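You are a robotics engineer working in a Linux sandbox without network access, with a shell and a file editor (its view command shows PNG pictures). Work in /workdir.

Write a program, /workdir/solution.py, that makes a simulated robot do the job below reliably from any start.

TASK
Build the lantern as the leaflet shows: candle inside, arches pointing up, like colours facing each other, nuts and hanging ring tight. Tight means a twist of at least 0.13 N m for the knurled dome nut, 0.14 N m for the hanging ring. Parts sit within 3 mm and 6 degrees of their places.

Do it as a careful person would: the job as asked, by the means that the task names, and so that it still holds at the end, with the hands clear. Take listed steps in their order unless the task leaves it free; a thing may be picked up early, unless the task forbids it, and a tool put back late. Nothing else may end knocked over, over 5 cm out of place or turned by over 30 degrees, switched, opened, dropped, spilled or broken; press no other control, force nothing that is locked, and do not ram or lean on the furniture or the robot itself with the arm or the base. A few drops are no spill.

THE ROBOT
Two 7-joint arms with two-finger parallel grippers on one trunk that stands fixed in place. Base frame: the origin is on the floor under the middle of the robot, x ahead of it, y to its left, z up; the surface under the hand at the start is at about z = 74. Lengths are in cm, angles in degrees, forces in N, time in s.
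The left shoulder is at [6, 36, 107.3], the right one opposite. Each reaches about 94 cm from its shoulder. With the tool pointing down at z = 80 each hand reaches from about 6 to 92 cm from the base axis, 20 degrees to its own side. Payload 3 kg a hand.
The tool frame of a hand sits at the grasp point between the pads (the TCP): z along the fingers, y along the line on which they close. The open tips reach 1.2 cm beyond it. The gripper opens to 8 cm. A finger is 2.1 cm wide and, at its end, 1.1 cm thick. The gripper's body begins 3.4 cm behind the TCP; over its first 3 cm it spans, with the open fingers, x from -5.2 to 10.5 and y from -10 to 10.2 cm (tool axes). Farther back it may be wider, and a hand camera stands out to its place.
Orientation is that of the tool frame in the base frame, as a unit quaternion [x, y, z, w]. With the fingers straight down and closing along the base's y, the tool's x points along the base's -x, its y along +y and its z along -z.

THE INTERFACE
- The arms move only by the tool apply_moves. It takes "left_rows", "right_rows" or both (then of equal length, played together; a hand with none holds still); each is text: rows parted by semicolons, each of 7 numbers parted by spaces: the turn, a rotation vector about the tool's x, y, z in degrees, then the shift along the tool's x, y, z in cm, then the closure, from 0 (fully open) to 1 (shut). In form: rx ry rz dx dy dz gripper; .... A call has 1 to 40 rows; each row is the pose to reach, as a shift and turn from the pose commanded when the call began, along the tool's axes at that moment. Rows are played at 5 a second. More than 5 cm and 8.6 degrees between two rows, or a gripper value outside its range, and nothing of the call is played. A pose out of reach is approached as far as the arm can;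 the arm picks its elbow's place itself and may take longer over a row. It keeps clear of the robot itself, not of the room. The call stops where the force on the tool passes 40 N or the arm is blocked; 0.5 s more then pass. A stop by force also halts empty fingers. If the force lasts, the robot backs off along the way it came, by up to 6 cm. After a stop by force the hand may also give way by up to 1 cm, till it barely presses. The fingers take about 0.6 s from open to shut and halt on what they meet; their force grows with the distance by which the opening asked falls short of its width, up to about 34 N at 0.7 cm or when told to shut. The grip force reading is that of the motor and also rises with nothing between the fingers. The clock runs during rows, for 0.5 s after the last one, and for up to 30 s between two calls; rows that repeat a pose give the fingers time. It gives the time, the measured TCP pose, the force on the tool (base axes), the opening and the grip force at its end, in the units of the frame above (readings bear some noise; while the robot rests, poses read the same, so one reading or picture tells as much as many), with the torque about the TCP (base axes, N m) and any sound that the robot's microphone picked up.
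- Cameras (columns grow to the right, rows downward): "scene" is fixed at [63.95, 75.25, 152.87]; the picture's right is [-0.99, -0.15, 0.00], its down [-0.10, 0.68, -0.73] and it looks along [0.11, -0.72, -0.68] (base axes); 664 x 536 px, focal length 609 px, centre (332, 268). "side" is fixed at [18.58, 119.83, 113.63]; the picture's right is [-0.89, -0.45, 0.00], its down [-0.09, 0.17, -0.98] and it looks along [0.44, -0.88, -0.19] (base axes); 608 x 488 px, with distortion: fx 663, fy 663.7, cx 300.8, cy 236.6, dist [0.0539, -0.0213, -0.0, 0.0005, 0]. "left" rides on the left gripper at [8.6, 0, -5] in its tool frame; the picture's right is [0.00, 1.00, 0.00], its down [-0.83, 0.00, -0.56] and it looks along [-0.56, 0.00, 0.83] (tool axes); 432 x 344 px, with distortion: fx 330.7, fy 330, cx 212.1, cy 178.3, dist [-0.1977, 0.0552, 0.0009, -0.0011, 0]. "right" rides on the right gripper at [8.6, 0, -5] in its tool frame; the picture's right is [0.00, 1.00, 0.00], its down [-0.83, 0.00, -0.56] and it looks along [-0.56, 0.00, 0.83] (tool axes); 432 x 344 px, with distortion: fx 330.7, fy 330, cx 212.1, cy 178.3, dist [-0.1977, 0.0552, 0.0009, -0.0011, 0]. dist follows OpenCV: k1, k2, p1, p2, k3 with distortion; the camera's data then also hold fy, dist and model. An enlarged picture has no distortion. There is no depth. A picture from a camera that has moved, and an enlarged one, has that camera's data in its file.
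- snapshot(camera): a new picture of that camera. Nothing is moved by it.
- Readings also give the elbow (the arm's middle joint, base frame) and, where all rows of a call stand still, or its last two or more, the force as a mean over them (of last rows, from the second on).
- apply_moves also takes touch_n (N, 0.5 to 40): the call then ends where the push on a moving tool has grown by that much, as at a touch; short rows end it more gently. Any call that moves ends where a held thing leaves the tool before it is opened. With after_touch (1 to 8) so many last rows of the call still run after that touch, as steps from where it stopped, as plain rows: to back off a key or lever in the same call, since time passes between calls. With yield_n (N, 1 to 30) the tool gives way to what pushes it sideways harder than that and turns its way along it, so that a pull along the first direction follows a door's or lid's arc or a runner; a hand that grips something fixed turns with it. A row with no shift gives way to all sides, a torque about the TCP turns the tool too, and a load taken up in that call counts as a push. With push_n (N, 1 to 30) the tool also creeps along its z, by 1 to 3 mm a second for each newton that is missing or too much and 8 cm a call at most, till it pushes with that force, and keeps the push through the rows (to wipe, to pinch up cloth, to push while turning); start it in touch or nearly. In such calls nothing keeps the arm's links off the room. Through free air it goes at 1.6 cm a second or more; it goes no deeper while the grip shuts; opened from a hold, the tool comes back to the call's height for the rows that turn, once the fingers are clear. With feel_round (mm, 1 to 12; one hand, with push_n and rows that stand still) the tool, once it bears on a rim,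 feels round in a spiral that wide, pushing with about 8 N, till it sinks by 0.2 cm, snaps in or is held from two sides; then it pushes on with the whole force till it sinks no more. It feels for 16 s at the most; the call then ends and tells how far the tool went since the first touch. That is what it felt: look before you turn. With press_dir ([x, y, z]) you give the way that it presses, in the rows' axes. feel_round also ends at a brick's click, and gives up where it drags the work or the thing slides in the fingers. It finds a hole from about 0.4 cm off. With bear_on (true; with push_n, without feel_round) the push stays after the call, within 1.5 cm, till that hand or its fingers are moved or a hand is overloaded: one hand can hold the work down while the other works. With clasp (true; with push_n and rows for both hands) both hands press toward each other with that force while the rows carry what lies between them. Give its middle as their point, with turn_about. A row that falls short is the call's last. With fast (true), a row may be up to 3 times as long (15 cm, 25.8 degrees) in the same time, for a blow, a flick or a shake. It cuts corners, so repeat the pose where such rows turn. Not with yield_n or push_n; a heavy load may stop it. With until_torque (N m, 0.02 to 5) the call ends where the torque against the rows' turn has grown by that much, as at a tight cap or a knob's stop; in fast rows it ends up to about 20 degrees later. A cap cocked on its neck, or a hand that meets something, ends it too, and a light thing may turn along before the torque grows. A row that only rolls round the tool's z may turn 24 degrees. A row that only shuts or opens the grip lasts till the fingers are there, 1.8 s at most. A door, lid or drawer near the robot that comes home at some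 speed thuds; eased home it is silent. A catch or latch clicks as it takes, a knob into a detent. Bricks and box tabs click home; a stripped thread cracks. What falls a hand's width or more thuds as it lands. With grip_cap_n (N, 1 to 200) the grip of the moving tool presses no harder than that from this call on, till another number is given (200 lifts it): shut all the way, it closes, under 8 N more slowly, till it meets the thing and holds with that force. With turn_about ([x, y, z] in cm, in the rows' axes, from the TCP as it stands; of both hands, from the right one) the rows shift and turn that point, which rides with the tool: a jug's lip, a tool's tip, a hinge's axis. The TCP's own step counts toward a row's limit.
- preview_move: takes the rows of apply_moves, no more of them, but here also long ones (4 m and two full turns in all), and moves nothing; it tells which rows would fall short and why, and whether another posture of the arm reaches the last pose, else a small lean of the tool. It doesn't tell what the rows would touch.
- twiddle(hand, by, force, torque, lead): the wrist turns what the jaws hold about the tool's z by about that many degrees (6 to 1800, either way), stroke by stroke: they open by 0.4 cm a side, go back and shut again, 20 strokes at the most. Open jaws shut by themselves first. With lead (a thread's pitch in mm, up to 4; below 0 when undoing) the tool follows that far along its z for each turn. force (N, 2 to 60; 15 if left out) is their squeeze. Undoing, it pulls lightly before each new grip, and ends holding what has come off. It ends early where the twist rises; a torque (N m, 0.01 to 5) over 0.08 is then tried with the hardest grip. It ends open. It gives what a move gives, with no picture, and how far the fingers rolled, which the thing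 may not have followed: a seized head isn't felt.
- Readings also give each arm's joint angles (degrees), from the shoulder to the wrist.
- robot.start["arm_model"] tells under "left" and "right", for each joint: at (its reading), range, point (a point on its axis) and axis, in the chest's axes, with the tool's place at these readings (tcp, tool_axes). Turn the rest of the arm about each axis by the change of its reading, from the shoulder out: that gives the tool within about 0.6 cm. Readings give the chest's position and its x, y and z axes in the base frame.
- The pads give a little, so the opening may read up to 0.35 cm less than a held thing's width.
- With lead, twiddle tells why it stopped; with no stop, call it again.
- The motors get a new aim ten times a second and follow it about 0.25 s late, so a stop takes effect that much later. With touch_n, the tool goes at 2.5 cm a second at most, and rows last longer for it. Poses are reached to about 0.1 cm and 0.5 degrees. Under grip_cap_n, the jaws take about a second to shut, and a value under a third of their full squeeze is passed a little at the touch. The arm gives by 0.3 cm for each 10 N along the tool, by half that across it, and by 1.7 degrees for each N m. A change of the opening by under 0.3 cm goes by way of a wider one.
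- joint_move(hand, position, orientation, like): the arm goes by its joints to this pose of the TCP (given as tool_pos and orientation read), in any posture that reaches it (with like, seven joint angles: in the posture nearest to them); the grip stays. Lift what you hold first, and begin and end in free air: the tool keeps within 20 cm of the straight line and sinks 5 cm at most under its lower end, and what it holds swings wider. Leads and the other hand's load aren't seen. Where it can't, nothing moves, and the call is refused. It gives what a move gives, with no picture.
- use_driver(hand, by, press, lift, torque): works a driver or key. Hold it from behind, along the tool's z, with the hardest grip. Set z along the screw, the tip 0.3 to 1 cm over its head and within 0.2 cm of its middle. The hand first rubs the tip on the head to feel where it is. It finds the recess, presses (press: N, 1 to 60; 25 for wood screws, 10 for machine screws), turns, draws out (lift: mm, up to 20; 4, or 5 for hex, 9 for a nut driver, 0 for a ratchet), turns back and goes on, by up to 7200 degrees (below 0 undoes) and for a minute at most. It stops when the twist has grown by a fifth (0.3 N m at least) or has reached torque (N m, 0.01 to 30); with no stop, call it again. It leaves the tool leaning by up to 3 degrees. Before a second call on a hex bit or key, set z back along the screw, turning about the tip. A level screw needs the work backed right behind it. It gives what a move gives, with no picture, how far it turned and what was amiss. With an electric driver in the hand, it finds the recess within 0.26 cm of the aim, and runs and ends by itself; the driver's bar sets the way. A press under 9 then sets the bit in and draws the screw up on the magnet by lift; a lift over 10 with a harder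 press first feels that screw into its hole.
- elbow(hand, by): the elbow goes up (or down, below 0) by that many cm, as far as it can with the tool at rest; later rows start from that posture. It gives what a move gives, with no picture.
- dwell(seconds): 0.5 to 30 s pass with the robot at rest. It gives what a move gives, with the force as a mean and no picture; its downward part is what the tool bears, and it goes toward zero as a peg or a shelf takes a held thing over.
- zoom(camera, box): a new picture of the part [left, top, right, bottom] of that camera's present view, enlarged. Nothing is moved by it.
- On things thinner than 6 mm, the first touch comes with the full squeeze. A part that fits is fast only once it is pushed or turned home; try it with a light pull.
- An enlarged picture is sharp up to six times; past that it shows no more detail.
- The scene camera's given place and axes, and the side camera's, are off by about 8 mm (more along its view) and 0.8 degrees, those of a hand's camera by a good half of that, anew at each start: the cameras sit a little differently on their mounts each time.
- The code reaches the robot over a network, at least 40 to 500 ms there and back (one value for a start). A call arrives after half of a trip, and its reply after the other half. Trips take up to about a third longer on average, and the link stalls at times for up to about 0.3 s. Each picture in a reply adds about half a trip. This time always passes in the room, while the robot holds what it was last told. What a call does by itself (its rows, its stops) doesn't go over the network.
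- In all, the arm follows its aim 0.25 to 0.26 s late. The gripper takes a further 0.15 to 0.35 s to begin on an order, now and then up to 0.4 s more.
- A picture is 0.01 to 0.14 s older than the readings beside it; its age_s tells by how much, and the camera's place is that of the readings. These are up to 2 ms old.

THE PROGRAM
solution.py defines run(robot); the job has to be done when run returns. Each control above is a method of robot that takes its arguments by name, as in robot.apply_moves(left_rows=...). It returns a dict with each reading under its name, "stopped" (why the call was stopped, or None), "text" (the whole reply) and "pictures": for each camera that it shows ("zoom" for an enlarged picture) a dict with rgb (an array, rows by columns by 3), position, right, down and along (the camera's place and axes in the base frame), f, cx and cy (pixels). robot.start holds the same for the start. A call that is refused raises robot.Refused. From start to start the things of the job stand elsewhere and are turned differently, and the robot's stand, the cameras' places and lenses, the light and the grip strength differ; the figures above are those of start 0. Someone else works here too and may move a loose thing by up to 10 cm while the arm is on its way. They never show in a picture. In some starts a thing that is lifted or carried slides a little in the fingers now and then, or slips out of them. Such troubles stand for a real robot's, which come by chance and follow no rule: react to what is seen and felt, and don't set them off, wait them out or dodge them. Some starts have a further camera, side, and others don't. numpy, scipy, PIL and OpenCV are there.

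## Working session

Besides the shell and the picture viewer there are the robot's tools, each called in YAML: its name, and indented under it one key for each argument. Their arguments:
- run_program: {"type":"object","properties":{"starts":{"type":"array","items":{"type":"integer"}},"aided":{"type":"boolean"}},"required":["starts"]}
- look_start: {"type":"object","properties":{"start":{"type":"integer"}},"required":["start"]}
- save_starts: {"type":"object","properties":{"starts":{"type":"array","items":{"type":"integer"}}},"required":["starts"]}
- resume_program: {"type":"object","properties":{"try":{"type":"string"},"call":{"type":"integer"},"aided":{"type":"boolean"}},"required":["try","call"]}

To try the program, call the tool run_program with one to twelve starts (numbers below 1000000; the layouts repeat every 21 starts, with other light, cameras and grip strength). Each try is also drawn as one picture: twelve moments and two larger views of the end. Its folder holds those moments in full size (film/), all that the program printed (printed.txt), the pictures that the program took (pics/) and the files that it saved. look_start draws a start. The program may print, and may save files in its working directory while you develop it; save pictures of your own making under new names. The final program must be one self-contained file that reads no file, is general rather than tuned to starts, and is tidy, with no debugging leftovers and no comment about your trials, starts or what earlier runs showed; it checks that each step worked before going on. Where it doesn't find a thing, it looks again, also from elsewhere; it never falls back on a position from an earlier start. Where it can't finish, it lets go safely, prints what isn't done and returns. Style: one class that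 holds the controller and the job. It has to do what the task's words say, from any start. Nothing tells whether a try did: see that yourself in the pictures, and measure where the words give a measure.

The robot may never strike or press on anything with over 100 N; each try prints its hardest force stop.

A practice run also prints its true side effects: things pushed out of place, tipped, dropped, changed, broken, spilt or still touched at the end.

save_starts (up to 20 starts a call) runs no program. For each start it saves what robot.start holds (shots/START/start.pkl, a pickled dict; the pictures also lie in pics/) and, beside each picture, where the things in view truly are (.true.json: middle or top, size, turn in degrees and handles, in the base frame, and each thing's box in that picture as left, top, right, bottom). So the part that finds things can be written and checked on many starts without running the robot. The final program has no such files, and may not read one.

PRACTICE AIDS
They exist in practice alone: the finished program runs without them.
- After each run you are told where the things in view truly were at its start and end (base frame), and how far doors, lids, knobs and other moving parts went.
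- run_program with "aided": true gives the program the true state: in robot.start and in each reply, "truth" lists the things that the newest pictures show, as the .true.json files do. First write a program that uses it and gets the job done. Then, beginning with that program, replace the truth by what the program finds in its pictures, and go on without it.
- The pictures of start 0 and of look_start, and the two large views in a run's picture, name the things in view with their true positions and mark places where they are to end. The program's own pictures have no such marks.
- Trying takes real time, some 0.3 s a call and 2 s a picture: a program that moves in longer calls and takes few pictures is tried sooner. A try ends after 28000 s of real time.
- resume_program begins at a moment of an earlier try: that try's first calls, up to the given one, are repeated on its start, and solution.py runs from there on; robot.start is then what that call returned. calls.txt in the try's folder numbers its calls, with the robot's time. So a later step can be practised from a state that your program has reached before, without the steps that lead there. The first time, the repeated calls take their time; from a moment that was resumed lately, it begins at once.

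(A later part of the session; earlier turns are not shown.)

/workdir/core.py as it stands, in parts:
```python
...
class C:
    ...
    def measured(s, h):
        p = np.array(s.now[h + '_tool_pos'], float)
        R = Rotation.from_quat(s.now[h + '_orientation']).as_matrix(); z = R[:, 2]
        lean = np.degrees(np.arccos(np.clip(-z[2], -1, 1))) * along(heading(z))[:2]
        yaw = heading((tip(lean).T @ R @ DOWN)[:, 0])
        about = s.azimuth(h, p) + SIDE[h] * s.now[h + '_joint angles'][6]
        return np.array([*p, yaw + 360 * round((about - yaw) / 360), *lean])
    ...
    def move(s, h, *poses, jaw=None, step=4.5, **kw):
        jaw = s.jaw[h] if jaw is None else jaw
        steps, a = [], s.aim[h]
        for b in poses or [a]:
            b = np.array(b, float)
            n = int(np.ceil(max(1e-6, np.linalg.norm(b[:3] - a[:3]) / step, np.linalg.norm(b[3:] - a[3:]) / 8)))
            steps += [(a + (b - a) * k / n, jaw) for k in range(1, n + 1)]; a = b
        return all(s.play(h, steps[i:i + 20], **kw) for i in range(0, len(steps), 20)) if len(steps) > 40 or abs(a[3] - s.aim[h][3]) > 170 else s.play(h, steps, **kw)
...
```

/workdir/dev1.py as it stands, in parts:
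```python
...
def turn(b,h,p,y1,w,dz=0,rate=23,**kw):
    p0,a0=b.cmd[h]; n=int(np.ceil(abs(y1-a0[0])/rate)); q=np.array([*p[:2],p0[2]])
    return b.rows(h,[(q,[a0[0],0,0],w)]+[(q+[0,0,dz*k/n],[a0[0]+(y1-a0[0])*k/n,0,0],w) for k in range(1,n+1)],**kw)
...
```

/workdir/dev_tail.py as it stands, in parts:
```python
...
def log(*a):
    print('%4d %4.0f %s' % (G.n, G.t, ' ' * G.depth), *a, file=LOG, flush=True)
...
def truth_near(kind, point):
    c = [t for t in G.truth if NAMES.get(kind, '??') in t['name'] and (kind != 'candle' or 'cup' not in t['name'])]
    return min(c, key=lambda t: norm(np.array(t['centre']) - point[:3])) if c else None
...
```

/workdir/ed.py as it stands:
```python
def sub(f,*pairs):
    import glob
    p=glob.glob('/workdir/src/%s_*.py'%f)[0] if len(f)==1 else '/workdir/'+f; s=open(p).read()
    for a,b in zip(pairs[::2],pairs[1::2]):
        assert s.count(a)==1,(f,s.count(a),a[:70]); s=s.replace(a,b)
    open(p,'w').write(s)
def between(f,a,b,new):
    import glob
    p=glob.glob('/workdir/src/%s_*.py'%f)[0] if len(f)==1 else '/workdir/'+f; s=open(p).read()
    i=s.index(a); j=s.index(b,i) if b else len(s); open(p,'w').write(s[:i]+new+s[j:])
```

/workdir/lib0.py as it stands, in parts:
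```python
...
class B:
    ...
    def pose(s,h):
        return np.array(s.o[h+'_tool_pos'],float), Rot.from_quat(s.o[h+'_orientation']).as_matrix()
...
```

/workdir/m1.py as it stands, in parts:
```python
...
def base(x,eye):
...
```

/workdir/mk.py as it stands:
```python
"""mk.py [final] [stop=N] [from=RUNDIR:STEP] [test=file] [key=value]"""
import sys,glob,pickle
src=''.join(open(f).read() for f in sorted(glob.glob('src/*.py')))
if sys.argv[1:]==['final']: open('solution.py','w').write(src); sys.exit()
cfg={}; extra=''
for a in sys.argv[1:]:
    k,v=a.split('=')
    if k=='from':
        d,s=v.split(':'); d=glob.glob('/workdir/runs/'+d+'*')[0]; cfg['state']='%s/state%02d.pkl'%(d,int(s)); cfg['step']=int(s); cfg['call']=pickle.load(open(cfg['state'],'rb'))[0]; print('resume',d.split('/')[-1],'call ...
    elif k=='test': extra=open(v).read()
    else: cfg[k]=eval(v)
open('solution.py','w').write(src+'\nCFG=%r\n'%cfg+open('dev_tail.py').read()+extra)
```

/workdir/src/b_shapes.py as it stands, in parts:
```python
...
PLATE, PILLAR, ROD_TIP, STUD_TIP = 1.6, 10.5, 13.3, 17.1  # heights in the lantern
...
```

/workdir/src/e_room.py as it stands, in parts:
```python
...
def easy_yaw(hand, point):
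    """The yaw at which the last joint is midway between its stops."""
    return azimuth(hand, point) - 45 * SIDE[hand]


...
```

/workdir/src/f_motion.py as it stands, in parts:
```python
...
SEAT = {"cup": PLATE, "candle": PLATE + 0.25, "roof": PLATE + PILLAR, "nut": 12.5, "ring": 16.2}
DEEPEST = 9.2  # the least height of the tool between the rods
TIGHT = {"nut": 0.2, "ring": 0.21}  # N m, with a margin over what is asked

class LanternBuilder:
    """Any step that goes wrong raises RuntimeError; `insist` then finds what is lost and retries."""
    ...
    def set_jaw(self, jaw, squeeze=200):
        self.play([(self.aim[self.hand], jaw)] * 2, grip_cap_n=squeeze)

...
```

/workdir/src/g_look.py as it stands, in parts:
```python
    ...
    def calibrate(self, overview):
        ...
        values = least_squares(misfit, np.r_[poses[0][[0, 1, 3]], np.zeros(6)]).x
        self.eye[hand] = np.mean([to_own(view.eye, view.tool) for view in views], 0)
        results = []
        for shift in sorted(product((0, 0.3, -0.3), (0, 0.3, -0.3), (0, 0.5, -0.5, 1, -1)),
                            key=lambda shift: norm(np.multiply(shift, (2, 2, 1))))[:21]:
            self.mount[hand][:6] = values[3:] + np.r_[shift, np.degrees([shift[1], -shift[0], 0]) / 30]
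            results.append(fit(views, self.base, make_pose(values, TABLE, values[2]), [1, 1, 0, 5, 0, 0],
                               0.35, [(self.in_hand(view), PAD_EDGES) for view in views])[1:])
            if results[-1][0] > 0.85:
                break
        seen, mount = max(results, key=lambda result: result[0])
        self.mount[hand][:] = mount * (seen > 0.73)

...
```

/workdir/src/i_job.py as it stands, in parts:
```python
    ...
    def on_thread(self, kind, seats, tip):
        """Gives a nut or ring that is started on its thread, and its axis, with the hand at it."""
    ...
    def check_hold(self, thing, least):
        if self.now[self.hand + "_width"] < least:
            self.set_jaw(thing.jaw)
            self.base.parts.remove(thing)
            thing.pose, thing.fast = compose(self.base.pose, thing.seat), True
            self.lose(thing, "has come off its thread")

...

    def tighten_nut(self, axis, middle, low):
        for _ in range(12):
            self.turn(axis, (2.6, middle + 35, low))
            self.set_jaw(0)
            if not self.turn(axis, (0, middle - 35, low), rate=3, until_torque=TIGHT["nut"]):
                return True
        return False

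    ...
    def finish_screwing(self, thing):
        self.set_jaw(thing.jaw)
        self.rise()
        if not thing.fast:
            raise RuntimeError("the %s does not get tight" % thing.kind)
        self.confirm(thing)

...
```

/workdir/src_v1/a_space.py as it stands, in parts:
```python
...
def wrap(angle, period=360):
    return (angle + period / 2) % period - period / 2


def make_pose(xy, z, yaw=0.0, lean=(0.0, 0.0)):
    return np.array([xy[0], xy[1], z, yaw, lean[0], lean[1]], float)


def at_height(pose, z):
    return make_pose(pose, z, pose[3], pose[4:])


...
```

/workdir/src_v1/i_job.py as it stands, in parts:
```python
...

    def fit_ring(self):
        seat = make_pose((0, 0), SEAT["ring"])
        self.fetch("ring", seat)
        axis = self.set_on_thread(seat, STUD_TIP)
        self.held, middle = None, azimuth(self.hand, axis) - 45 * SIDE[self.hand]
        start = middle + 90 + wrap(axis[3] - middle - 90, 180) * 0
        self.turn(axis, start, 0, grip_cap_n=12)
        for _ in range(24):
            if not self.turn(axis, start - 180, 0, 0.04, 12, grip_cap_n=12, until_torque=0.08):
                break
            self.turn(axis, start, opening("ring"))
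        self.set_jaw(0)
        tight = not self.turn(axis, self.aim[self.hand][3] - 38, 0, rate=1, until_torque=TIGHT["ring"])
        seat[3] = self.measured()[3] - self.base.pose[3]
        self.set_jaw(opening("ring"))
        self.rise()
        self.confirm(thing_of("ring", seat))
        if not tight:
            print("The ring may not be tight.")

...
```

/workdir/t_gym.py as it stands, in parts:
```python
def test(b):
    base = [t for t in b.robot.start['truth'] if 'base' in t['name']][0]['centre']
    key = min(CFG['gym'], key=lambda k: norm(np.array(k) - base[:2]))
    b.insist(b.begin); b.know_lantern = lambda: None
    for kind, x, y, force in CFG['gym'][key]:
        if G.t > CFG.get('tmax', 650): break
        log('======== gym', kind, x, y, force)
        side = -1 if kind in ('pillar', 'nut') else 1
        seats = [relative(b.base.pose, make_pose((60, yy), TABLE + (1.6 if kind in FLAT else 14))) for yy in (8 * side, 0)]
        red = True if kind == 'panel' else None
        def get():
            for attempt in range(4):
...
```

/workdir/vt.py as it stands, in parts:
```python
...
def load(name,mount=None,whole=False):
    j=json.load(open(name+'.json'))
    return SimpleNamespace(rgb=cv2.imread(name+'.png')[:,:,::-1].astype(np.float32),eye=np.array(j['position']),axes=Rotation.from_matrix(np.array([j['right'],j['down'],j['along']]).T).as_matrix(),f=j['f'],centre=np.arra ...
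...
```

```bash
cd /workdir; awk '/fit_nut/{n++} n>=1' runs/024_start10/log.txt | grep -A3 "try" | grep -v "^--" | cut -c1-210 | head -120
```

```text
 621 1191   try 0.1 rate 3
 622 1192    . r [63.95 -5.4  87.83] F [-0.2, 0.8, 0.4] T -0.03 w 1.69 {'until_torque': 0.1} stopped in row 3 (right hand): the torque grew by the amount asked; the commanded pose is now the measured one
 622 1192    turn False [63.95 -5.4  87.83 77.25] w 1.69 29.8 F [-0.2, 0.8, 0.4] T -0.03 | [64.0, -5.5, 87.5] -146.0 [86.5, 88.4] | [68.3, -1.4, 80.6] -92.0
 623 1194    turn True [64.08 -5.42 87.86 79.45] w 2.6 0.0 F [-0.8, -0.4, 0.2] T 0.04 | [64.0, -5.5, 87.5] -146.0 [86.5, 88.4] | [68.3, -1.4, 80.6] -92.0
 624 1195   try 0.14 rate 3
 625 1200    . r [64.1  -5.41 87.84] F [1.2, 0.0, -0.8] T -0.08 w 1.63 {'until_torque': 0.14} stopped in row 13 (right hand): the torque grew by the amount asked; the commanded pose is now the measured one
 625 1200    turn False [64.1  -5.41 87.84 48.67] w 1.63 30.3 F [1.2, 0.0, -0.8] T -0.08 | [64.0, -5.5, 87.5] -153.0 [86.5, 88.4] | [68.4, -1.4, 80.6] -92.0
 626 1201    turn True [63.97 -5.36 87.85 79.86] w 2.63 0.1 F [-0.5, 0.1, -0.3] T 0.02 | [64.0, -5.5, 87.5] -152.0 [86.5, 88.4] | [68.4, -1.4, 80.6] -92.0
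 627 1202   try 0.18 rate 3
 628 1207    . r [64.08 -5.4  87.86] F [0.3, 1.0, -0.3] T -0.1 w 1.65 {'until_torque': 0.18} stopped in row 14 (right hand): the torque grew by the amount asked; the commanded pose is now the measured one
 628 1207    turn False [64.08 -5.4  87.86 43.69] w 1.65 30.0 F [0.3, 1.0, -0.3] T -0.1 | [64.0, -5.5, 87.5] -158.0 [86.5, 88.4] | [68.3, -1.4, 80.6] -92.0
 629 1208    turn True [63.95 -5.32 87.85 80.1 ] w 2.63 0.0 F [-0.5, -0.5, -1.0] T -0.04 | [64.0, -5.5, 87.5] -158.0 [86.5, 88.4] | [68.3, -1.4, 80.6] -92.0
 630 1210   try 0.22 rate 3
 631 1216    turn True [64.07 -5.38 87.84  9.76] w 1.71 30.2 F [0.6, -2.0, 0.5] T 0.1 | [63.9, -5.4, 87.5] -164.0 [86.5, 88.4] | [68.3, -1.4, 80.6] -93.0
 632 1218    turn True [64.05 -5.4  87.82 79.86] w 2.57 0.1 F [0.1, -0.2, -0.2] T 0.0 | [63.9, -5.4, 87.5] -164.0 [86.5, 88.4] | [68.3, -1.4, 80.6] -93.0
 633 1220   try 0.22 rate 3
 634 1228    turn True [64.1  -5.39 87.85  9.76] w 1.68 30.3 F [0.1, -0.2, -0.2] T 0.04 | [63.9, -5.4, 87.5] -168.0 [86.5, 88.4] | [68.3, -1.4, 80.6] -93.0
 640 1236     ~ base [68.26 -1.48 74.12 87.05] moved [-0.06 -0.18 -2.28] seen 0.85 true d=[0.04 0.08] z=74.0 dyaw=-0 tilt=0
 640 1236    ~ nut [ 63.91  -5.45  86.5  222.05] moved [0.05 0.01 0.  ] seen 0.82 true d=[-0.01  0.05] z=86.5 dyaw=-30 tilt=0
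 690 1389   try 0.1 rate 8
 691 1390    . r [64.31  2.95 87.95] F [-0.5, 0.8, 0.2] T 0.0 w 1.61 {'until_torque': 0.1} stopped in row 4 (right hand): the torque grew by the amount asked; the commanded pose is now the measured one
 691 1390    turn False [ 64.31   2.95  87.95 153.87] w 1.61 29.9 F [-0.5, 0.8, 0.2] T 0.0 | [64.2, 3.0, 87.5] -47.0 [86.5, 88.4] | [68.2, -1.4, 80.6] -93.0
 692 1392    turn True [ 64.2    3.01  87.86 167.26] w 2.63 0.0 F [-0.4, 0.2, -0.2] T -0.03 | [64.2, 3.0, 87.5] -47.0 [86.5, 88.4] | [68.2, -1.4, 80.6] -93.0
 693 1393   try 0.14 rate 8
 694 1395    . r [64.19  3.02 87.86] F [-0.6, 0.6, 0.5] T -0.05 w 1.62 {'until_torque': 0.14} stopped in row 4 (right hand): the torque grew by the amount asked; the commanded pose is now the measured one
 694 1395    turn False [ 64.19   3.02  87.86 152.23] w 1.62 29.7 F [-0.6, 0.6, 0.5] T -0.05 | [64.2, 3.0, 87.5] -50.0 [86.5, 88.4] | [68.2, -1.4, 80.6] -93.0
 695 1396    turn True [ 64.15   2.92  87.88 167.14] w 2.61 0.0 F [0.4, -0.8, 0.2] T -0.02 | [64.2, 3.0, 87.5] -50.0 [86.5, 88.4] | [68.2, -1.4, 80.6] -93.0
 696 1398   try 0.18 rate 8
 697 1399    . r [64.26  2.93 87.88] F [0.3, 0.9, -0.9] T -0.07 w 1.64 {'until_torque': 0.18} stopped in row 5 (right hand): the torque grew by the amount asked; the commanded pose is now the measured one
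 697 1399    turn False [ 64.26   2.93  87.88 145.2 ] w 1.64 30.7 F [0.3, 0.9, -0.9] T -0.07 | [64.2, 3.0, 87.5] -57.0 [86.5, 88.4] | [68.2, -1.4, 80.6] -93.0
 698 1401    turn True [ 64.19   2.94  87.8  167.37] w 2.64 0.0 F [-0.2, -0.2, -0.4] T -0.02 | [64.2, 3.0, 87.5] -52.0 [86.5, 88.4] | [68.2, -1.4, 80.6] -93.0
 699 1402   try 0.22 rate 8
 700 1404    . r [64.2   2.92 87.81] F [0.0, 0.3, -0.4] T -0.01 w 1.66 {'until_torque': 0.22} stopped in row 5 (right hand): the torque grew by the amount asked; the commanded pose is now the measured one
 700 1404    turn False [ 64.2    2.92  87.81 141.57] w 1.66 29.6 F [0.0, 0.3, -0.4] T -0.01 | [64.2, 2.9, 87.5] -59.0 [86.5, 88.4] | [68.2, -1.4, 80.6] -93.0
 706 1412     ~ base [68.09 -1.48 74.09 87.12] moved [-0.17  0.    0.07] seen 0.78 true d=[0.11 0.08] z=74.0 dyaw=-0 tilt=0
 752 1561   try 0.1 rate 1.5
 753 1562  fit_nut r
 757 1568    ~ base [69.85 -3.34 73.92 90.07] moved [ 1.76 -1.86  2.95] seen 0.22 true d=[ 5.65 -2.36] z=74.0 dyaw=2 tilt=0
 757 1568    !! measure_lantern the base is not where it was
 793 1706   try 0.1 rate 1.5
 794 1707  fit_nut r
 798 1714    ~ base [73.65 -8.31 74.09 77.77] moved [ -1.72  -2.6  -14.6 ] seen 0.15 true d=[10.75 -2.39] z=73.8 dyaw=21 tilt=10
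 798 1714    !! measure_lantern the base is not where it was
```

```bash
cd /workdir; grep -A12 "pull_base" runs/02[1-4]*/log.txt | cut -c1-200 | grep "F \[" | head; grep -B2 -A14 "fit_roof" runs/024_start0/log.txt | cut -c1-220; grep -n "rods\|drag" runs/00[4-9]*/printed.txt runs/01[0-7]*/printed.txt | head -20; python3 - <<'E'
import pickle
n,d=pickle.load(open('runs/024_start0/state15.pkl','rb'))
print(n,d.keys()); print(vars(d['base']).keys()); print(d['loose'])
E
```

```text
runs/021_start3/log.txt-  49  110      . l [ 62.95 -12.    76.66] F [0.4, 0.4, 0.5] T 0.04 w 4.07 {'touch_n': 2.5} stopped in row 13 (left hand): the force on the tool changed by as much as was asked;
runs/022_start3/log.txt-  51  111      . l [60.93 16.05 76.54] F [0.0, 0.6, -0.2] T -0.02 w 4.1 {'touch_n': 2.5} TOUCH row 13
runs/022_start8/log.txt-  46  111      . l [69.04 15.95 78.95] F [-0.5, 0.1, 0.4] T 0.0 w 2.61 {'touch_n': 2.5} TOUCH row 11
runs/024_start0/log.txt- 228  530      . l [ 66.97 -14.14  75.49] F [0.7, 0.1, -0.3] T -0.01 w 1.66 {'touch_n': 2.5} stopped in row 16 (left hand): the force on the tool changed by as much as was aske
runs/024_start20/log.txt-  43  121      . l [ 63.06 -15.99  75.5 ] F [-0.2, -0.8, 0.9] T -0.01 w 1.71 {'touch_n': 2.5} stopped in row 14 (left hand): the force on the tool changed by as much as was as
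runs/024_start3/log.txt- 224  561      . l [ 63.04 -13.96  76.62] F [0.9, 0.6, -0.3] T -0.02 w 4.08 {'touch_n': 2.5} stopped in row 14 (left hand): the force on the tool changed by as much as was aske
 561 1164     ~ panel [ 65.49   8.39  75.65 157.41] moved [ 0.03 -0.01 -0.1 ] seen 0.97 true d=[-0.09  0.01] z=75.6 dyaw=-0 tilt=0
 561 1164  == step 12 done True cpu 2
 561 1164  fit_roof l
 566 1178      ~ base [ 63.8    4.49  74.01 -22.53] moved [-0.06 -0.03 -0.04] seen 0.93 true d=[0.1  0.01] z=74.0 dyaw=1 tilt=0
 566 1178      ~ pillar [ 58.33   2.24  75.63 -23.26] moved [ 0.   -0.01  0.24] seen 0.93 true d=[ 0.07 -0.04] z=75.6 dyaw=0 tilt=0
 566 1178      ~ pillar [ 61.51  10.02  75.63 -22.5 ] moved [ 0.   -0.02  0.44] seen 0.96 true d=[ 0.09 -0.02] z=75.6 dyaw=1 tilt=0
 566 1178      ~ pillar [ 66.09  -0.97  75.58 -22.48] moved [ 0.  -0.   0.1] seen 0.96 true d=[ 0.01 -0.03] z=75.6 dyaw=0 tilt=0
 566 1178      ~ pillar [ 69.25   6.83  75.58 -21.51] moved [-0.01  0.02  0.49] seen 0.93 true d=[ 0.05 -0.03] z=75.6 dyaw=-0 tilt=0
 570 1187       ~ roof [ 64.01 -33.31  74.13   0.22] moved [0.21 0.09 0.22] seen 0.98 true d=[0.09 0.01] z=74.0 dyaw=-0 tilt=0
 570 1187       located roof [ 64.01 -33.31  74.     0.22   0.     0.  ] true d=[0.09 0.01] z=74.0 dyaw=-0 tilt=0
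 570 1187      grip r roof view
 584 1209       gripped True [ 64.   -33.38  77.82  45.39  -0.13   0.32] w 2.34 34.0 offset [  0.    0.   -3.9 -45.   -0.   -0. ]
 587 1214     ~ held roof [  0.09  -0.01  -3.83 -45.19  -0.18  -0.03] moved [ 0.05 -0.01 -0.01 -0.04 -0.03] seen 0.68 true d=[0.03 0.02] z=88.3 dyaw=0 tilt=1
 594 1223     hover tool [ 63.83   4.39  89.93 112.66  -0.1    0.15] foot miss [-0.03  0.06  1.59] [0.06 0.42]
 596 1229    . r [63.85  4.44 89.96] F [-0.1, 0.3, -1.7] T 0.0 w 2.34 {'touch_n': 3.5} stopped in row 5 (right hand): the force on the tool changed by as much as was asked; the commanded pose now lies on the row's line, 
 597 1230     let go roof [63.82  4.57 86.13 67.66  0.06  0.42]
 601 1237      ~ base [ 63.71   4.52  74.14 -22.4 ] moved [-0.08  0.03  0.13] seen 0.87 true d=[ 0.19 -0.02] z=74.0 dyaw=0 tilt=0
runs/006_start0/printed.txt:8:drag       t20 [68.04  4.27 82.84] e [ 0.01 -0.14  0.15] [-0.22 -0.24  0.27] F [2.8, -1.6, 6.1] T [-0.2, 0.09, 0.05] w 0.0 25.7 stops so far: 1, the hardest at 48 N
runs/006_start0/printed.txt:9:drag       t23 [65.09  4.49 82.86] e [0.06 0.08 0.17] [-0.11 -0.23  0.23] F [2.9, -1.4, 5.5] T [-0.19, 0.11, 0.05] w 0.0 25.2 stops so far: 1, the hardest at 48 N
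runs/010_start0/printed.txt:4:drag       t16 [63.47  5.34 85.31] e [ 0.04  0.04 -0.09] [0.14 0.21 0.05] F [0.4, 1.2, -3.6] T [0.06, 0.07, 0.0] w 0.43 33.9
runs/010_start0/printed.txt:6:drag       t19 [61.4   4.35 85.3 ] e [-0.03  0.05 -0.1 ] [0.19 0.37 0.15] F [-0.1, -0.2, -3.1] T [0.06, 0.02, 0.03] w 0.43 33.9
731 dict_keys(['aim', 'jaw', 'mount', 'eye', 'hand', 'held', 'surveyor', 'leaflet', 'base', 'holder', 'loose', 'lost'])
dict_keys(['identity', 'kind', 'pose', 'parts', 'red', 'home', 'seat', 'jaw', 'fast'])
[namespace(identity=<object object at 0x7f34dd5827f0>, kind='nut', pose=array([ 74.99634677, -37.97777122,  74.        ,  42.89982745,
         0.        ,   0.        ]), parts=[], red=None, home=array([ 71.76474396, -24.58784613,  74.        ,   0.        ,
         0.        ,   0.        ]), seat=None, jaw=3.4000000000000004, fast=True), namespace(identity=<object object at 0x7f34dd582800>, kind='nut', pose=array([ 66.9369209 , -14.11048067,  74.        ,   9.46135548,
         0.        ,   0.        ]), parts=[], red=None, home=array([ 61.08061891,  15.99037364,  74.        , -25.82728168,
         0.        ,   0.        ]), seat=None, jaw=3.4000000000000004, fast=True), namespace(identity=<object object at 0x7f34dd582810>, kind='ring', pose=array([ 78.82199968, -44.05305743,  74.        ,  75.53428929,
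         0.        ,   0.        ]), parts=[], red=None, home=array([ 86.64024213,   0.2933145 ,  74.        , 101.51814634,
         0.        ,   0.        ]), seat=None, jaw=4.8, fast=True)]
```

```bash
cd /workdir; head -c 1500 runs/024_start0/calls.txt; echo; sed -n '60,90p' runs/024_start0/calls.txt | cut -c1-200; ls start0/pics; ls v | head -50
```

```text
1 2.5 s apply_moves
2 7.4 s apply_moves
3 10.0 s apply_moves
4 10.2 s zoom
5 14.2 s apply_moves
6 14.5 s zoom
7 18.3 s apply_moves
8 18.6 s zoom
9 22.4 s apply_moves
10 22.7 s zoom
11 26.6 s apply_moves
12 26.9 s zoom
13 32.0 s apply_moves
14 36.8 s apply_moves
15 39.4 s apply_moves
16 39.7 s zoom
17 43.7 s apply_moves
18 44.0 s zoom
19 47.8 s apply_moves
20 48.1 s zoom
21 51.9 s apply_moves
22 52.2 s zoom
23 56.0 s apply_moves
24 56.3 s zoom
25 88.2 s apply_moves
26 88.5 s zoom
27 92.3 s apply_moves
28 92.6 s zoom
29 95.3 s apply_moves
30 96.6 s apply_moves
31 97.8 s apply_moves
32 99.0 s apply_moves
33 101.1 s apply_moves
34 102.3 s apply_moves
35 103.5 s apply_moves
36 105.1 s apply_moves
37 108.5 s apply_moves
38 109.5 s apply_moves
39 111.1 s apply_moves
40 112.3 s apply_moves
41 114.1 s apply_moves
42 114.4 s zoom
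43 118.1 s apply_moves
44 118.5 s zoom
45 124.4 s apply_moves
46 127.8 s apply_moves
47 128.1 s zoom
48 131.9 s apply_moves
49 132.2 s zoom
50 136.6 s apply_moves
51 136.8 s zoom
52 140.4 s apply_moves
53 140.7 s zoom
54 143.9 s apply_moves
55 148.8 s apply_moves
56 149.9 s apply_moves
57 151.2 s apply_moves
58 152.3 s apply_moves
59 153.6 s apply_moves
60 154.8 s apply_moves
61 156.8 s apply_moves
62 158.0 s apply_moves
63 159.2 s apply_moves
64 160.4 s apply_moves
65 161.6 s apply_moves
66 162.8 s apply_moves
67 165.2 s apply_moves
68 167.0 s apply_moves
69 169.2 s apply_moves
70 169.4 s zoom
71 170.9 s apply_moves
72 171.9 s apply_moves
73 173.1 s apply_mov
60 154.8 s apply_moves
61 156.8 s apply_moves
62 158.0 s apply_moves
63 159.2 s apply_moves
64 160.4 s apply_moves
65 161.6 s apply_moves
66 162.8 s apply_moves
67 165.2 s apply_moves
68 167.0 s apply_moves
69 169.2 s apply_moves
70 169.4 s zoom
71 170.9 s apply_moves
72 171.9 s apply_moves
73 173.1 s apply_moves
74 174.3 s apply_moves
75 175.5 s apply_moves
76 176.7 s apply_moves
77 177.8 s apply_moves
78 178.2 s zoom
79 182.4 s apply_moves
80 183.6 s apply_moves
81 184.8 s apply_moves
82 186.0 s apply_moves
83 187.2 s apply_moves
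84 188.4 s apply_moves
85 190.0 s apply_moves
86 191.5 s apply_moves
87 193.6 s apply_moves
88 193.8 s zoom
89 197.5 s apply_moves
90 198.0 s zoom
000_left.json
000_left.png
000_right.json
000_right.png
000_scene.json
000_scene.png
000_side.json
000_side.png
a.png
b.png
b1.png
b2.png
c1.png
c2.png
c3.png
f_0_8.0.pkl
f_20_18.0.pkl
f_20_4.0.pkl
f_20_5.0.pkl
f_20_6.0.pkl
f_20_7.0.pkl
f_20_8.0.pkl
m.png
top.png
```

```bash
cd /workdir; python3 - <<'E'
from ed import *
between('i','    def tighten_nut(','    def fit_ring(','''    def twist(self, axis, yaw, z, torque, rate, **options):
        """Turns with shut fingers towards a yaw. Tells whether that torque came first."""
        if self.turn(axis, (0, yaw, z), rate=rate, until_torque=torque, **options):
            return False
        if "torque grew" not in self.now["text"]:
            raise RuntimeError("the hand was stopped while turning")
        return True

    def tighten_nut(self, axis, middle, low):
        """Strokes with the hardest grip until the nut is tight, and two more for a margin."""
        def stroke(torque):
            self.turn(axis, (2.6, middle + 35, low))
            self.set_jaw(0)
            return self.twist(axis, middle - 35, low, torque, 8)

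        tight = any(stroke(TIGHT["nut"] + 0.03) for _ in range(12))
        for _ in range(2 * tight):
            stroke(TIGHT["nut"] + 0.09)
        return tight

''')
sub('f','TIGHT = {"nut": 0.2, "ring": 0.21}  # N m, with a margin over what is asked','TIGHT = {"nut": 0.13, "ring": 0.14}  # N m')
sub('g','results[-1][0] > 0.85','results[-1][0] > 0.88')
sub('t_gym.py','b.know_lantern = lambda: None','LanternBuilder.know_lantern = lambda self: None')
E
cat > t_ring.py <<'E'
def fit_ring(self):
    log('fit_ring', self.hand)
    ring, axis = self.on_thread("ring", [make_pose((0, 0), SEAT["ring"])], STUD_TIP)
    z, yaw = self.aim[self.hand][2:4]
    stop = min(yaw, easy_yaw(self.hand, axis) - 90)
    by = lambda: truth_near('base', self.base.pose)['yaw']
    y0 = by(); hits = 0
    log('truth', truth_near('ring', self.measured()))
    def back():
        yaw = self.aim[self.hand][3]
        if yaw < stop + 60:
            self.turn(axis, (ring.jaw, yaw + 180, z))
    for k in range(24):
        z -= 0.04
        hit = self.twist(axis, stop, z, 0.1, 12, grip_cap_n=12)
        self.check_hold(ring, 0.2)
        hits = hits + 1 if hit else 0
        if hits >= 2 or abs(wrap(by() - y0)) > 20: break
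        back()
    for tq, push, rate in ((.14, 0, 2), (.18, 0, 2), (.18, 10, 2), (.22, 10, 2), (.22, 10, 6), (.28, 12, 2)):
        back(); self.set_jaw(0); z = self.measured()[2]
        log('try', tq, push, rate)
        try: self.twist(axis, self.aim[self.hand][3] - 30, z, tq, rate, **({'push_n': push} if push else {}))
        except (RuntimeError, self.robot.Refused) as e: log('refused', e)
        self.set_jaw(ring.jaw); self.move(at_height(self.aim[self.hand], z))
    for tq in (.14, .18):
        self.set_jaw(0); log('undo', tq)
        self.twist(axis, self.aim[self.hand][3] + 20, z, tq, 1, push_n=10)
        self.set_jaw(ring.jaw); self.move(at_height(self.aim[self.hand], z))
    self.set_jaw(0); log('final')
    self.twist(axis, self.aim[self.hand][3] - 50, z, .22, 2, push_n=10)
    ring.fast = True
    ring.seat[3] = self.measured()[3] - self.base.pose[3]
    log('truth', truth_near('ring', self.measured()), truth_near('roof', self.measured()), truth_near('nut', self.measured()))
    self.finish_screwing(ring)
LanternBuilder.fit_ring = fit_ring
E
python3 mk.py test=t_ring.py all=0; python3 -c "import solution"
```

```text
(no output)
```

run_program:
  starts: [1,5,9,14]
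  aided: true

```text
start 1: the program ran to its end; ended at 2019 s after 877 calls; force stops 0; side effects: none; picture: runs/026_start1/film.png
truly, at the start (base frame, cm): lantern base middle [77.4, 2.1, 80.6], turned -65.0 degrees; grooved pillar middle [80.9, -13.5, 80.6], turned -59.0 degrees; grooved pillar middle [83.6, -17.9, 80.6], turned -59.0 degrees; grooved pillar middle [86.3, -22.3, 80.6], turned -59.0 degrees; grooved pillar middle [89.0, -26.8, 80.6], turned -59.0 degrees; red glazed panel middle [78.8, 39.3, 80.0], turned -20.0 degrees; green glazed panel middle [75.5, 30.3, 80.0], turned -20.0 degrees; red glazed panel middle [77.1, 34.8, 80.0], turned -20.0 degrees; green glazed panel middle [73.9, 25.8, 80.0], turned -20.0 degrees; candle cup middle [63.6, 16.0, 75.0], turned -118.0 degrees; candle middle [62.6, 2.7, 76.5], turned -98.0 degrees; lantern roof middle [66.7, -29.1, 76.5], turned -89.0 degrees; knurled dome nut middle [65.2, -5.4, 75.0], turned -68.0 degrees; knurled dome nut middle [57.2, -8.1, 75.0], turned -75.0 degrees; knurled dome nut middle [64.3, -9.5, 75.0], turned -75.0 degrees; knurled dome nut middle [59.1, -14.3, 75.0], turned -98.0 degrees
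truly, at the end (base frame, cm): lantern base middle [63.8, 5.3, 80.6], turned -165.0 degrees; grooved pillar middle [60.8, 0.2, 80.8], turned -76.0 degrees; grooved pillar middle [58.6, 8.3, 80.8], turned -165.0 degrees; grooved pillar middle [68.9, 2.4, 80.8], turned -74.0 degrees; grooved pillar middle [66.7, 10.5, 80.8], turned -165.0 degrees; red glazed panel middle [64.9, 1.2, 80.8], turned -165.0 degrees; green glazed panel middle [59.7, 4.2, 80.8], turned 105.0 degrees; red glazed panel middle [62.7, 9.4, 80.8], turned -165.0 degrees; green glazed panel middle [67.8, 6.4, 80.8], turned 105.0 degrees; candle cup middle [63.7, 5.3, 76.6], turned 138.0 degrees; candle middle [63.7, 5.3, 78.5], turned -98.0 degrees; lantern roof middle [63.8, 5.3, 88.6], turned -165.0 degrees; knurled dome nut middle [60.8, 0.2, 87.5], turned 160.0 degrees; knurled dome nut middle [68.9, 2.4, 87.5], turned 154.0 degrees; knurled dome nut middle [66.7, 10.5, 87.5], turned -116.0 degrees; knurled dome nut middle [58.6, 8.3, 87.5], turned 148.0 degrees
The lantern is built.

start 5: the program ran to its end; ended at 2254 s after 943 calls; force stops 0; side effects: none; picture: runs/026_start5/film.png
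truly, at the start (base frame, cm): lantern base middle [72.6, 1.3, 80.6], turned -74.0 degrees; grooved pillar middle [84.6, -10.7, 80.6], turned -90.0 degrees; grooved pillar middle [84.6, -15.9, 80.6], turned -90.0 degrees; grooved pillar middle [84.6, -21.1, 80.6], turned -90.0 degrees; grooved pillar middle [84.6, -26.3, 80.6], turned -90.0 degrees; red glazed panel middle [72.9, 39.6, 80.0], turned -26.0 degrees; green glazed panel middle [68.8, 31.0, 80.0], turned -26.0 degrees; red glazed panel middle [70.9, 35.3, 80.0], turned -26.0 degrees; green glazed panel middle [66.7, 26.7, 80.0], turned -26.0 degrees; candle cup middle [59.4, 11.0, 75.0], turned -117.0 degrees; candle middle [83.6, 10.8, 76.5], turned -92.0 degrees; lantern roof middle [70.0, -32.9, 76.5], turned -58.0 degrees; knurled dome nut middle [76.1, -12.3, 75.0], turned -94.0 degrees; knurled dome nut middle [61.8, -7.7, 75.0], turned -95.0 degrees; knurled dome nut middle [71.5, -12.4, 75.0], turned -113.0 degrees; knurled dome nut middle [64.5, -21.1, 75.0], turned -79.0 degrees
truly, at the end (base frame, cm): lantern base middle [64.4, -4.0, 80.6], turned -28.0 degrees; grooved pillar middle [66.2, -9.6, 80.8], turned 62.0 degrees; grooved pillar middle [62.7, 1.7, 80.8], turned 62.0 degrees; grooved pillar middle [70.1, -2.2, 80.8], turned 62.0 degrees; grooved pillar middle [58.8, -5.8, 80.8], turned 62.0 degrees; red glazed panel middle [66.4, -0.2, 80.8], turned -28.0 degrees; green glazed panel middle [60.7, -2.0, 80.8], turned 63.0 degrees; red glazed panel middle [62.4, -7.7, 80.8], turned -27.0 degrees; green glazed panel middle [68.2, -5.9, 80.8], turned 62.0 degrees; candle cup middle [64.4, -3.9, 76.6], turned -70.0 degrees; candle middle [64.4, -3.9, 78.5], turned -89.0 degrees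; lantern roof middle [64.4, -4.0, 88.6], turned 62.0 degrees; knurled dome nut middle [70.1, -2.2, 87.5], turned 111.0 degrees; knurled dome nut middle [58.8, -5.8, 87.5], turned 18.0 degrees; knurled dome nut middle [62.7, 1.7, 87.5], turned -135.0 degrees; knurled dome nut middle [66.2, -9.7, 87.5], turned -57.0 degrees
Trouble: the panel is not in its place.
Trouble: the panel slipped out of the fingers.
Trouble: the panel is not in its place.
The lantern is built.

start 9: the program ran to its end; ended at 1954 s after 914 calls; force stops 0; side effects: none; picture: runs/026_start9/film.png
truly, at the start (base frame, cm): lantern base middle [73.1, 1.3, 80.6], turned -123.0 degrees; grooved pillar middle [89.2, -21.0, 80.6], turned -119.0 degrees; grooved pillar middle [86.7, -25.5, 80.6], turned -119.0 degrees; grooved pillar middle [84.2, -30.1, 80.6], turned -119.0 degrees; grooved pillar middle [81.7, -34.6, 80.6], turned -119.0 degrees; red glazed panel middle [76.3, 35.7, 80.0], turned 9.0 degrees; green glazed panel middle [77.8, 26.3, 80.0], turned 9.0 degrees; red glazed panel middle [77.0, 31.0, 80.0], turned 9.0 degrees; green glazed panel middle [78.5, 21.5, 80.0], turned 9.0 degrees; candle cup middle [60.3, 10.3, 75.0], turned -107.0 degrees; candle middle [69.2, 13.4, 76.5], turned -65.0 degrees; lantern roof middle [67.0, -32.7, 76.5], turned -77.0 degrees; knurled dome nut middle [59.7, -13.0, 75.0], turned -52.0 degrees; knurled dome nut middle [66.0, -22.8, 75.0], turned -85.0 degrees; knurled dome nut middle [66.7, -13.5, 75.0], turned -54.0 degrees; knurled dome nut middle [76.2, -13.6, 75.0], turned -91.0 degrees
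truly, at the end (base frame, cm): lantern base middle [66.0, 3.3, 80.6], turned 77.0 degrees; grooved pillar middle [71.0, 6.5, 80.8], turned 168.0 degrees; grooved pillar middle [69.2, -1.7, 80.8], turned 76.0 degrees; grooved pillar middle [61.0, 0.1, 80.8], turned 78.0 degrees; grooved pillar middle [62.8, 8.3, 80.8], turned 77.0 degrees; red glazed panel middle [65.2, -0.9, 80.8], turned 168.0 degrees; green glazed panel middle [61.8, 4.1, 80.8], turned 77.0 degrees; red glazed panel middle [66.9, 7.4, 80.8], turned 168.0 degrees; green glazed panel middle [70.2, 2.4, 80.8], turned 78.0 degrees; candle cup middle [65.9, 3.3, 76.6], turned 101.0 degrees; candle middle [65.8, 3.3, 78.5], turned -58.0 degrees; lantern roof middle [66.1, 3.2, 88.6], turned 168.0 degrees; knurled dome nut middle [62.8, 8.3, 87.5], turned 167.0 degrees; knurled dome nut middle [71.0, 6.5, 87.5], turned 41.0 degrees; knurled dome nut middle [61.0, 0.1, 87.5], turned 73.0 degrees; knurled dome nut middle [69.2, -1.7, 87.5], turned 127.0 degrees
Trouble: the panel slipped out of the fingers.
Trouble: the ring does not find its thread.
Trouble: the base is not where it was.
The lantern is built.

start 14: the program ran to its end; ended at 4598 s after 2034 calls; force stops 0; side effects: none; picture: runs/026_start14/film.png
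truly, at the start (base frame, cm): lantern base middle [71.5, -2.3, 80.6], turned -87.0 degrees; grooved pillar middle [85.6, -10.2, 80.6], turned -95.0 degrees; grooved pillar middle [85.1, -15.4, 80.6], turned -95.0 degrees; grooved pillar middle [84.7, -20.6, 80.6], turned -95.0 degrees; grooved pillar middle [84.3, -25.8, 80.6], turned -95.0 degrees; red glazed panel middle [71.7, 35.3, 80.0], turned -20.0 degrees; green glazed panel middle [68.4, 26.3, 80.0], turned -20.0 degrees; red glazed panel middle [70.1, 30.8, 80.0], turned -20.0 degrees; green glazed panel middle [66.8, 21.8, 80.0], turned -20.0 degrees; candle cup middle [61.2, 8.9, 75.0], turned -87.0 degrees; candle middle [62.3, 2.9, 76.5], turned -99.0 degrees; lantern roof middle [66.1, -30.6, 76.5], turned -115.0 degrees; knurled dome nut middle [62.5, -9.1, 75.0], turned -119.0 degrees; knurled dome nut middle [61.4, -16.7, 75.0], turned -90.0 degrees; knurled dome nut middle [80.6, -0.9, 75.0], turned -81.0 degrees; knurled dome nut middle [78.3, -15.1, 75.0], turned -111.0 degrees
truly, at the end (base frame, cm): lantern base middle [62.6, 4.9, 80.6], turned -29.0 degrees; grooved pillar middle [64.2, -0.9, 80.8], turned 64.0 degrees; grooved pillar middle [56.9, 3.2, 80.8], turned -29.0 degrees; grooved pillar middle [60.9, 10.6, 80.8], turned 61.0 degrees; grooved pillar middle [68.3, 6.5, 80.8], turned -30.0 degrees; red glazed panel middle [64.6, 8.6, 80.8], turned -28.0 degrees; green glazed panel middle [66.2, 2.9, 80.8], turned 61.0 degrees; red glazed panel middle [60.6, 1.1, 80.8], turned -29.0 degrees; green glazed panel middle [58.8, 6.9, 80.8], turned 61.0 degrees; candle cup middle [62.5, 4.9, 76.6], turned 53.0 degrees; candle middle [62.5, 4.9, 78.5], turned 68.0 degrees; lantern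 roof middle [62.6, 4.8, 88.6], turned -29.0 degrees; knurled dome nut middle [64.2, -0.9, 87.5], turned -119.0 degrees; knurled dome nut middle [56.9, 3.2, 87.5], turned 20.0 degrees; knurled dome nut middle [60.9, 10.6, 87.5], turned -12.0 degrees; knurled dome nut middle [68.3, 6.5, 87.5], turned 46.0 degrees
Trouble: the small parts cannot be laid out.
Trouble: the nut slipped out of the fingers.
Trouble: the small parts cannot be laid out.
Trouble: the nut slipped out of the fingers.
Trouble: the small parts cannot be laid out.
Trouble: the nut slipped out of the fingers.
Trouble: the panel is not in its place.
The lantern is built.
```

```bash
cd /workdir; awk '/fit_ring/{n++} n>=1' runs/026_start1/log.txt | cut -c1-215 | sed 's/stopped in row/ROW/; s/(right hand): //; s/; the commanded.*//' 
```

```text
 774 1742  fit_ring right
 779 1754     ~ base [63.19  7.02 74.11 23.57] moved [ 0.03  0.06 -0.16] seen 0.80 true d=[ 0.01 -0.12] z=74.0 dyaw=0 tilt=0
 783 1761      ~ ring [ 61.11  33.95  74.   165.69] moved [ 0.03 -0.03 11.02] seen 0.82 
 783 1761      located ring [ 61.11  33.95  74.   165.69   0.     0.  ] 
 783 1761     grip l ring view
 797 1785      gripped True [ 61.03  33.99  77.45 -14.59   0.01   0.11] w 0.48 30.5 offset [  0.    0.   -3.5 180.   -0.   -0. ]
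 800 1792    ~ held ring [  0.08  -0.    -3.64 180.     0.02   0.  ] moved [-0.01 -0.   -0.19  0.01  0.  ] seen 0.78 
 807 1801    hover tool [  63.26    7.05   94.74 -156.43    0.02    0.01] foot miss [ 0.08 -0.04  0.51] [-0.11 -0.15]
 808 1805   . l [63.23  7.03 94.43] F [-2.5, -1.9, 0.1] T 0.02 w 0.48 {'touch_n': 2.5} ROW 16 (left hand): the force on the tool changed by as much as was asked
 809 1806  truth None
 810 1808   turn True [  63.21    7.     94.41 -196.55] w 0.56 13.5 F [-0.7, -0.3, -1.0] T -0.06 | None None None | [63.2, 6.9, 80.6] -66.0
 811 1811   turn True [ 63.31   7.16  94.49 -15.98] w 4.85 0.1 F [-0.3, 0.6, -0.7] T 0.02 | None None None | [63.2, 6.9, 80.6] -66.0
 812 1817   turn True [  63.1     7.11   94.45 -196.55] w 0.55 11.9 F [-4.2, 1.5, 0.6] T 0.04 | None None None | [63.2, 7.0, 80.6] -66.0
 813 1821   turn True [ 63.21   7.11  94.44 -16.1 ] w 4.78 0.1 F [0.1, -0.1, 0.4] T -0.01 | None None None | [63.2, 7.0, 80.6] -66.0
 814 1827   turn True [  63.17    7.09   94.41 -196.91] w 0.55 13.1 F [-3.3, 0.7, 1.4] T -0.03 | None None None | [63.2, 7.0, 80.6] -66.0
 815 1831   turn True [ 63.31   7.13  94.38 -16.33] w 4.77 0.1 F [0.6, -0.2, -0.3] T 0.02 | None None None | [63.2, 7.0, 80.6] -66.0
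 816 1837   turn True [  63.16    7.12   94.34 -196.8 ] w 0.56 12.8 F [-2.2, -0.5, -0.4] T -0.02 | None None None | [63.2, 7.0, 80.6] -66.0
 817 1840   turn True [ 63.18   7.08  94.28 -16.21] w 4.75 0.0 F [-0.1, -0.4, 0.3] T -0.01 | None None None | [63.2, 7.0, 80.6] -66.0
 818 1847   turn True [  63.2     7.1    94.25 -196.55] w 0.56 12.2 F [0.0, -0.5, -1.5] T -0.02 | None None None | [63.2, 7.0, 80.6] -66.0
 819 1851   turn True [ 63.29   7.1   94.29 -16.55] w 4.75 0.0 F [0.0, 0.3, -0.4] T 0.0 | None None None | [63.2, 7.0, 80.6] -66.0
 820 1858   turn True [  63.11    7.11   94.24 -196.68] w 0.53 12.8 F [-5.2, 1.4, 0.4] T 0.03 | None None None | [63.2, 7.0, 80.6] -66.0
 821 1861   turn True [ 63.19   7.05  94.26 -16.21] w 4.79 0.0 F [0.3, -0.2, -0.4] T -0.02 | None None None | [63.2, 7.0, 80.6] -66.0
 822 1867   turn True [  63.17    7.1    94.22 -196.8 ] w 0.55 13.0 F [-4.9, 0.7, 0.6] T 0.01 | None None None | [63.2, 7.0, 80.6] -66.0
 823 1871   turn True [ 63.28   7.15  94.15 -15.87] w 4.76 0.2 F [0.2, -0.2, -1.0] T -0.01 | None None None | [63.2, 7.0, 80.6] -66.0
 824 1877   turn True [  63.15    7.1    94.19 -196.55] w 0.55 13.0 F [0.4, 0.1, -0.6] T 0.04 | None None None | [63.2, 7.0, 80.6] -67.0
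 825 1880   turn True [ 63.28   7.1   94.2  -16.55] w 4.77 0.0 F [0.7, -0.3, 0.0] T 0.0 | None None None | [63.2, 7.0, 80.6] -67.0
 826 1886   turn True [  63.17    7.1    94.15 -196.91] w 0.54 13.0 F [-4.3, 1.4, 1.0] T 0.02 | None None None | [63.2, 7.0, 80.6] -67.0
 827 1890   turn True [ 63.17   7.04  94.23 -16.44] w 4.79 0.0 F [0.4, -0.3, 1.2] T 0.0 | None None None | [63.2, 7.0, 80.6] -67.0
 828 1896   turn True [  63.21    7.1    94.17 -197.02] w 0.57 13.1 F [-3.2, 1.1, 1.1] T 0.04 | None None None | [63.2, 7.0, 80.6] -67.0
 829 1900   turn True [ 63.19   7.09  94.03 -15.98] w 4.79 0.0 F [0.2, -0.7, -0.8] T 0.05 | None None None | [63.2, 7.0, 80.6] -67.0
 830 1906   turn True [  63.22    7.1    94.01 -197.02] w 0.56 13.1 F [-3.3, 1.1, 0.3] T 0.03 | None None None | [63.2, 7.0, 80.6] -67.0
 831 1909   turn True [ 63.25   7.09  94.09 -16.44] w 4.83 0.0 F [0.6, 0.6, 0.7] T -0.01 | None None None | [63.2, 7.0, 80.6] -67.0
 832 1916   turn True [  63.2     7.1    94.07 -196.55] w 0.57 13.2 F [-0.6, 1.0, 2.2] T 0.04 | None None None | [63.2, 7.0, 80.6] -67.0
 833 1919   turn True [ 63.27   7.09  94.02 -16.33] w 4.75 0.0 F [0.8, -0.3, 0.1] T -0.02 | None None None | [63.2, 7.0, 80.6] -67.0
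 834 1925   . l [63.2   7.09 93.98] F [0.0, 1.0, -0.5] T -0.06 w 0.57 {'until_torque': 0.1, 'grip_cap_n': 12} ROW 13 (left hand): the torque grew by the amount asked
 834 1925   turn False [  63.2     7.09   93.98 -140.99] w 0.57 13.3 F [0.0, 1.0, -0.5] T -0.06 | None None None | [63.2, 7.1, 80.6] -67.0
 835 1928   turn True [63.2   6.92 93.89 39.37] w 4.81 0.0 F [-0.2, -0.4, -0.5] T -0.01 | None None None | [63.2, 7.1, 80.6] -67.0
 836 1931   . l [63.15  7.03 93.85] F [-0.9, 1.0, -0.3] T -0.08 w 0.58 {'until_torque': 0.1, 'grip_cap_n': 12} ROW 2 (left hand): the torque grew by the amount asked
 836 1931   turn False [63.15  7.03 93.85 38.79] w 0.58 12.2 F [-0.9, 1.0, -0.3] T -0.08 | None None None | [63.2, 7.1, 80.6] -67.0
 837 1932  try 0.14 0 2
 838 1934   . l [63.15  7.03 93.85] F [-0.6, 0.5, -0.1] T -0.13 w 0.53 {'until_torque': 0.14} ROW 4 (left hand): the torque grew by the amount asked
 838 1934   turn False [63.15  7.03 93.85 37.45] w 0.53 30.6 F [-0.6, 0.5, -0.1] T -0.13 | None None None | [63.2, 7.1, 80.6] -67.0
 841 1938  try 0.18 0 2
 842 1942   turn True [63.14  7.06 93.85  8.02] w 0.55 30.5 F [0.3, -0.7, 0.5] T 0.15 | None None None | [63.2, 7.0, 80.6] -81.0
 845 1947  try 0.18 10 2
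 846 1948   . l [63.22  7.09 93.86] F [1.3, 0.2, -0.3] T -0.03 w 0.52 {'until_torque': 0.18, 'push_n': 10} ROW 3 (left hand): the torque grew by the amount asked
 846 1948   turn False [63.22  7.09 93.86  6.88] w 0.52 30.8 F [1.3, 0.2, -0.3] T -0.03 | None None None | [63.3, 7.1, 80.6] -83.0
 849 1953  try 0.22 10 2
 850 1958   turn True [ 63.19   6.81  93.78 -22.01] w 0.53 30.8 F [1.0, -0.5, 11.3] T 0.4 | None None None | [63.3, 6.7, 80.6] -110.0
 853 1963  try 0.22 10 6
 854 1966   turn True [ 63.3    7.05  93.13 -51.8 ] w 0.54 31.6 F [-0.5, -1.7, 12.9] T 0.55 | None None None | [63.4, 6.8, 80.6] -140.0
 857 1971  try 0.28 12 2
 858 1974   . l [63.33  7.13 92.41] F [1.2, 1.7, 0.5] T 0.02 w 1.48 {'until_torque': 0.28, 'push_n': 12} ROW 12 (left hand): the torque grew by the amount asked
 858 1974   turn False [ 63.33   7.13  92.41 -71.61] w 1.48 30.7 F [1.2, 1.7, 0.5] T 0.02 | None None None | [63.4, 6.8, 80.6] -141.0
 861 1979  undo 0.14
 862 1984   turn True [ 63.39   6.93  92.88 -51.95] w 0.53 31.3 F [3.0, -1.3, 11.1] T -0.23 | None None None | [63.4, 6.8, 80.6] -143.0
 865 1988  undo 0.18
 866 1994   turn True [ 63.08   7.04  92.18 -31.69] w 1.55 30.6 F [0.1, 0.7, 10.0] T -0.12 | None None None | [63.4, 6.8, 80.6] -143.0
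 869 1998  final
 870 2005   turn True [ 63.34   7.18  92.11 -81.08] w 1.54 31.3 F [5.3, 0.9, 9.5] T 0.16 | None None None | [63.5, 5.9, 80.6] -153.0
 870 2005  truth None {'name': 'lantern roof', 'centre': [63.5, 5.9, 88.6], 'size': [11.2, 11.2, 5.0], 'yaw': -153.0, 'tilt': 0, 'foot_top_z': [86.1, 91.1]} {'name': 'knurled dome nut', 'centre': [65.3, 11.6, 87.5],
 876 2014    ~ base [63.82  5.32 74.05 15.18] moved [ 0.63 -1.71 -8.39] seen 0.78 true d=[-0.02 -0.02] z=74.0 dyaw=-0 tilt=0
 876 2014   ~ ring [ 63.97   5.31  90.28 -75.94] moved [ 0.16 -0.01 13.52] seen 0.70 
 876 2014  == step 18 done True cpu 3
```

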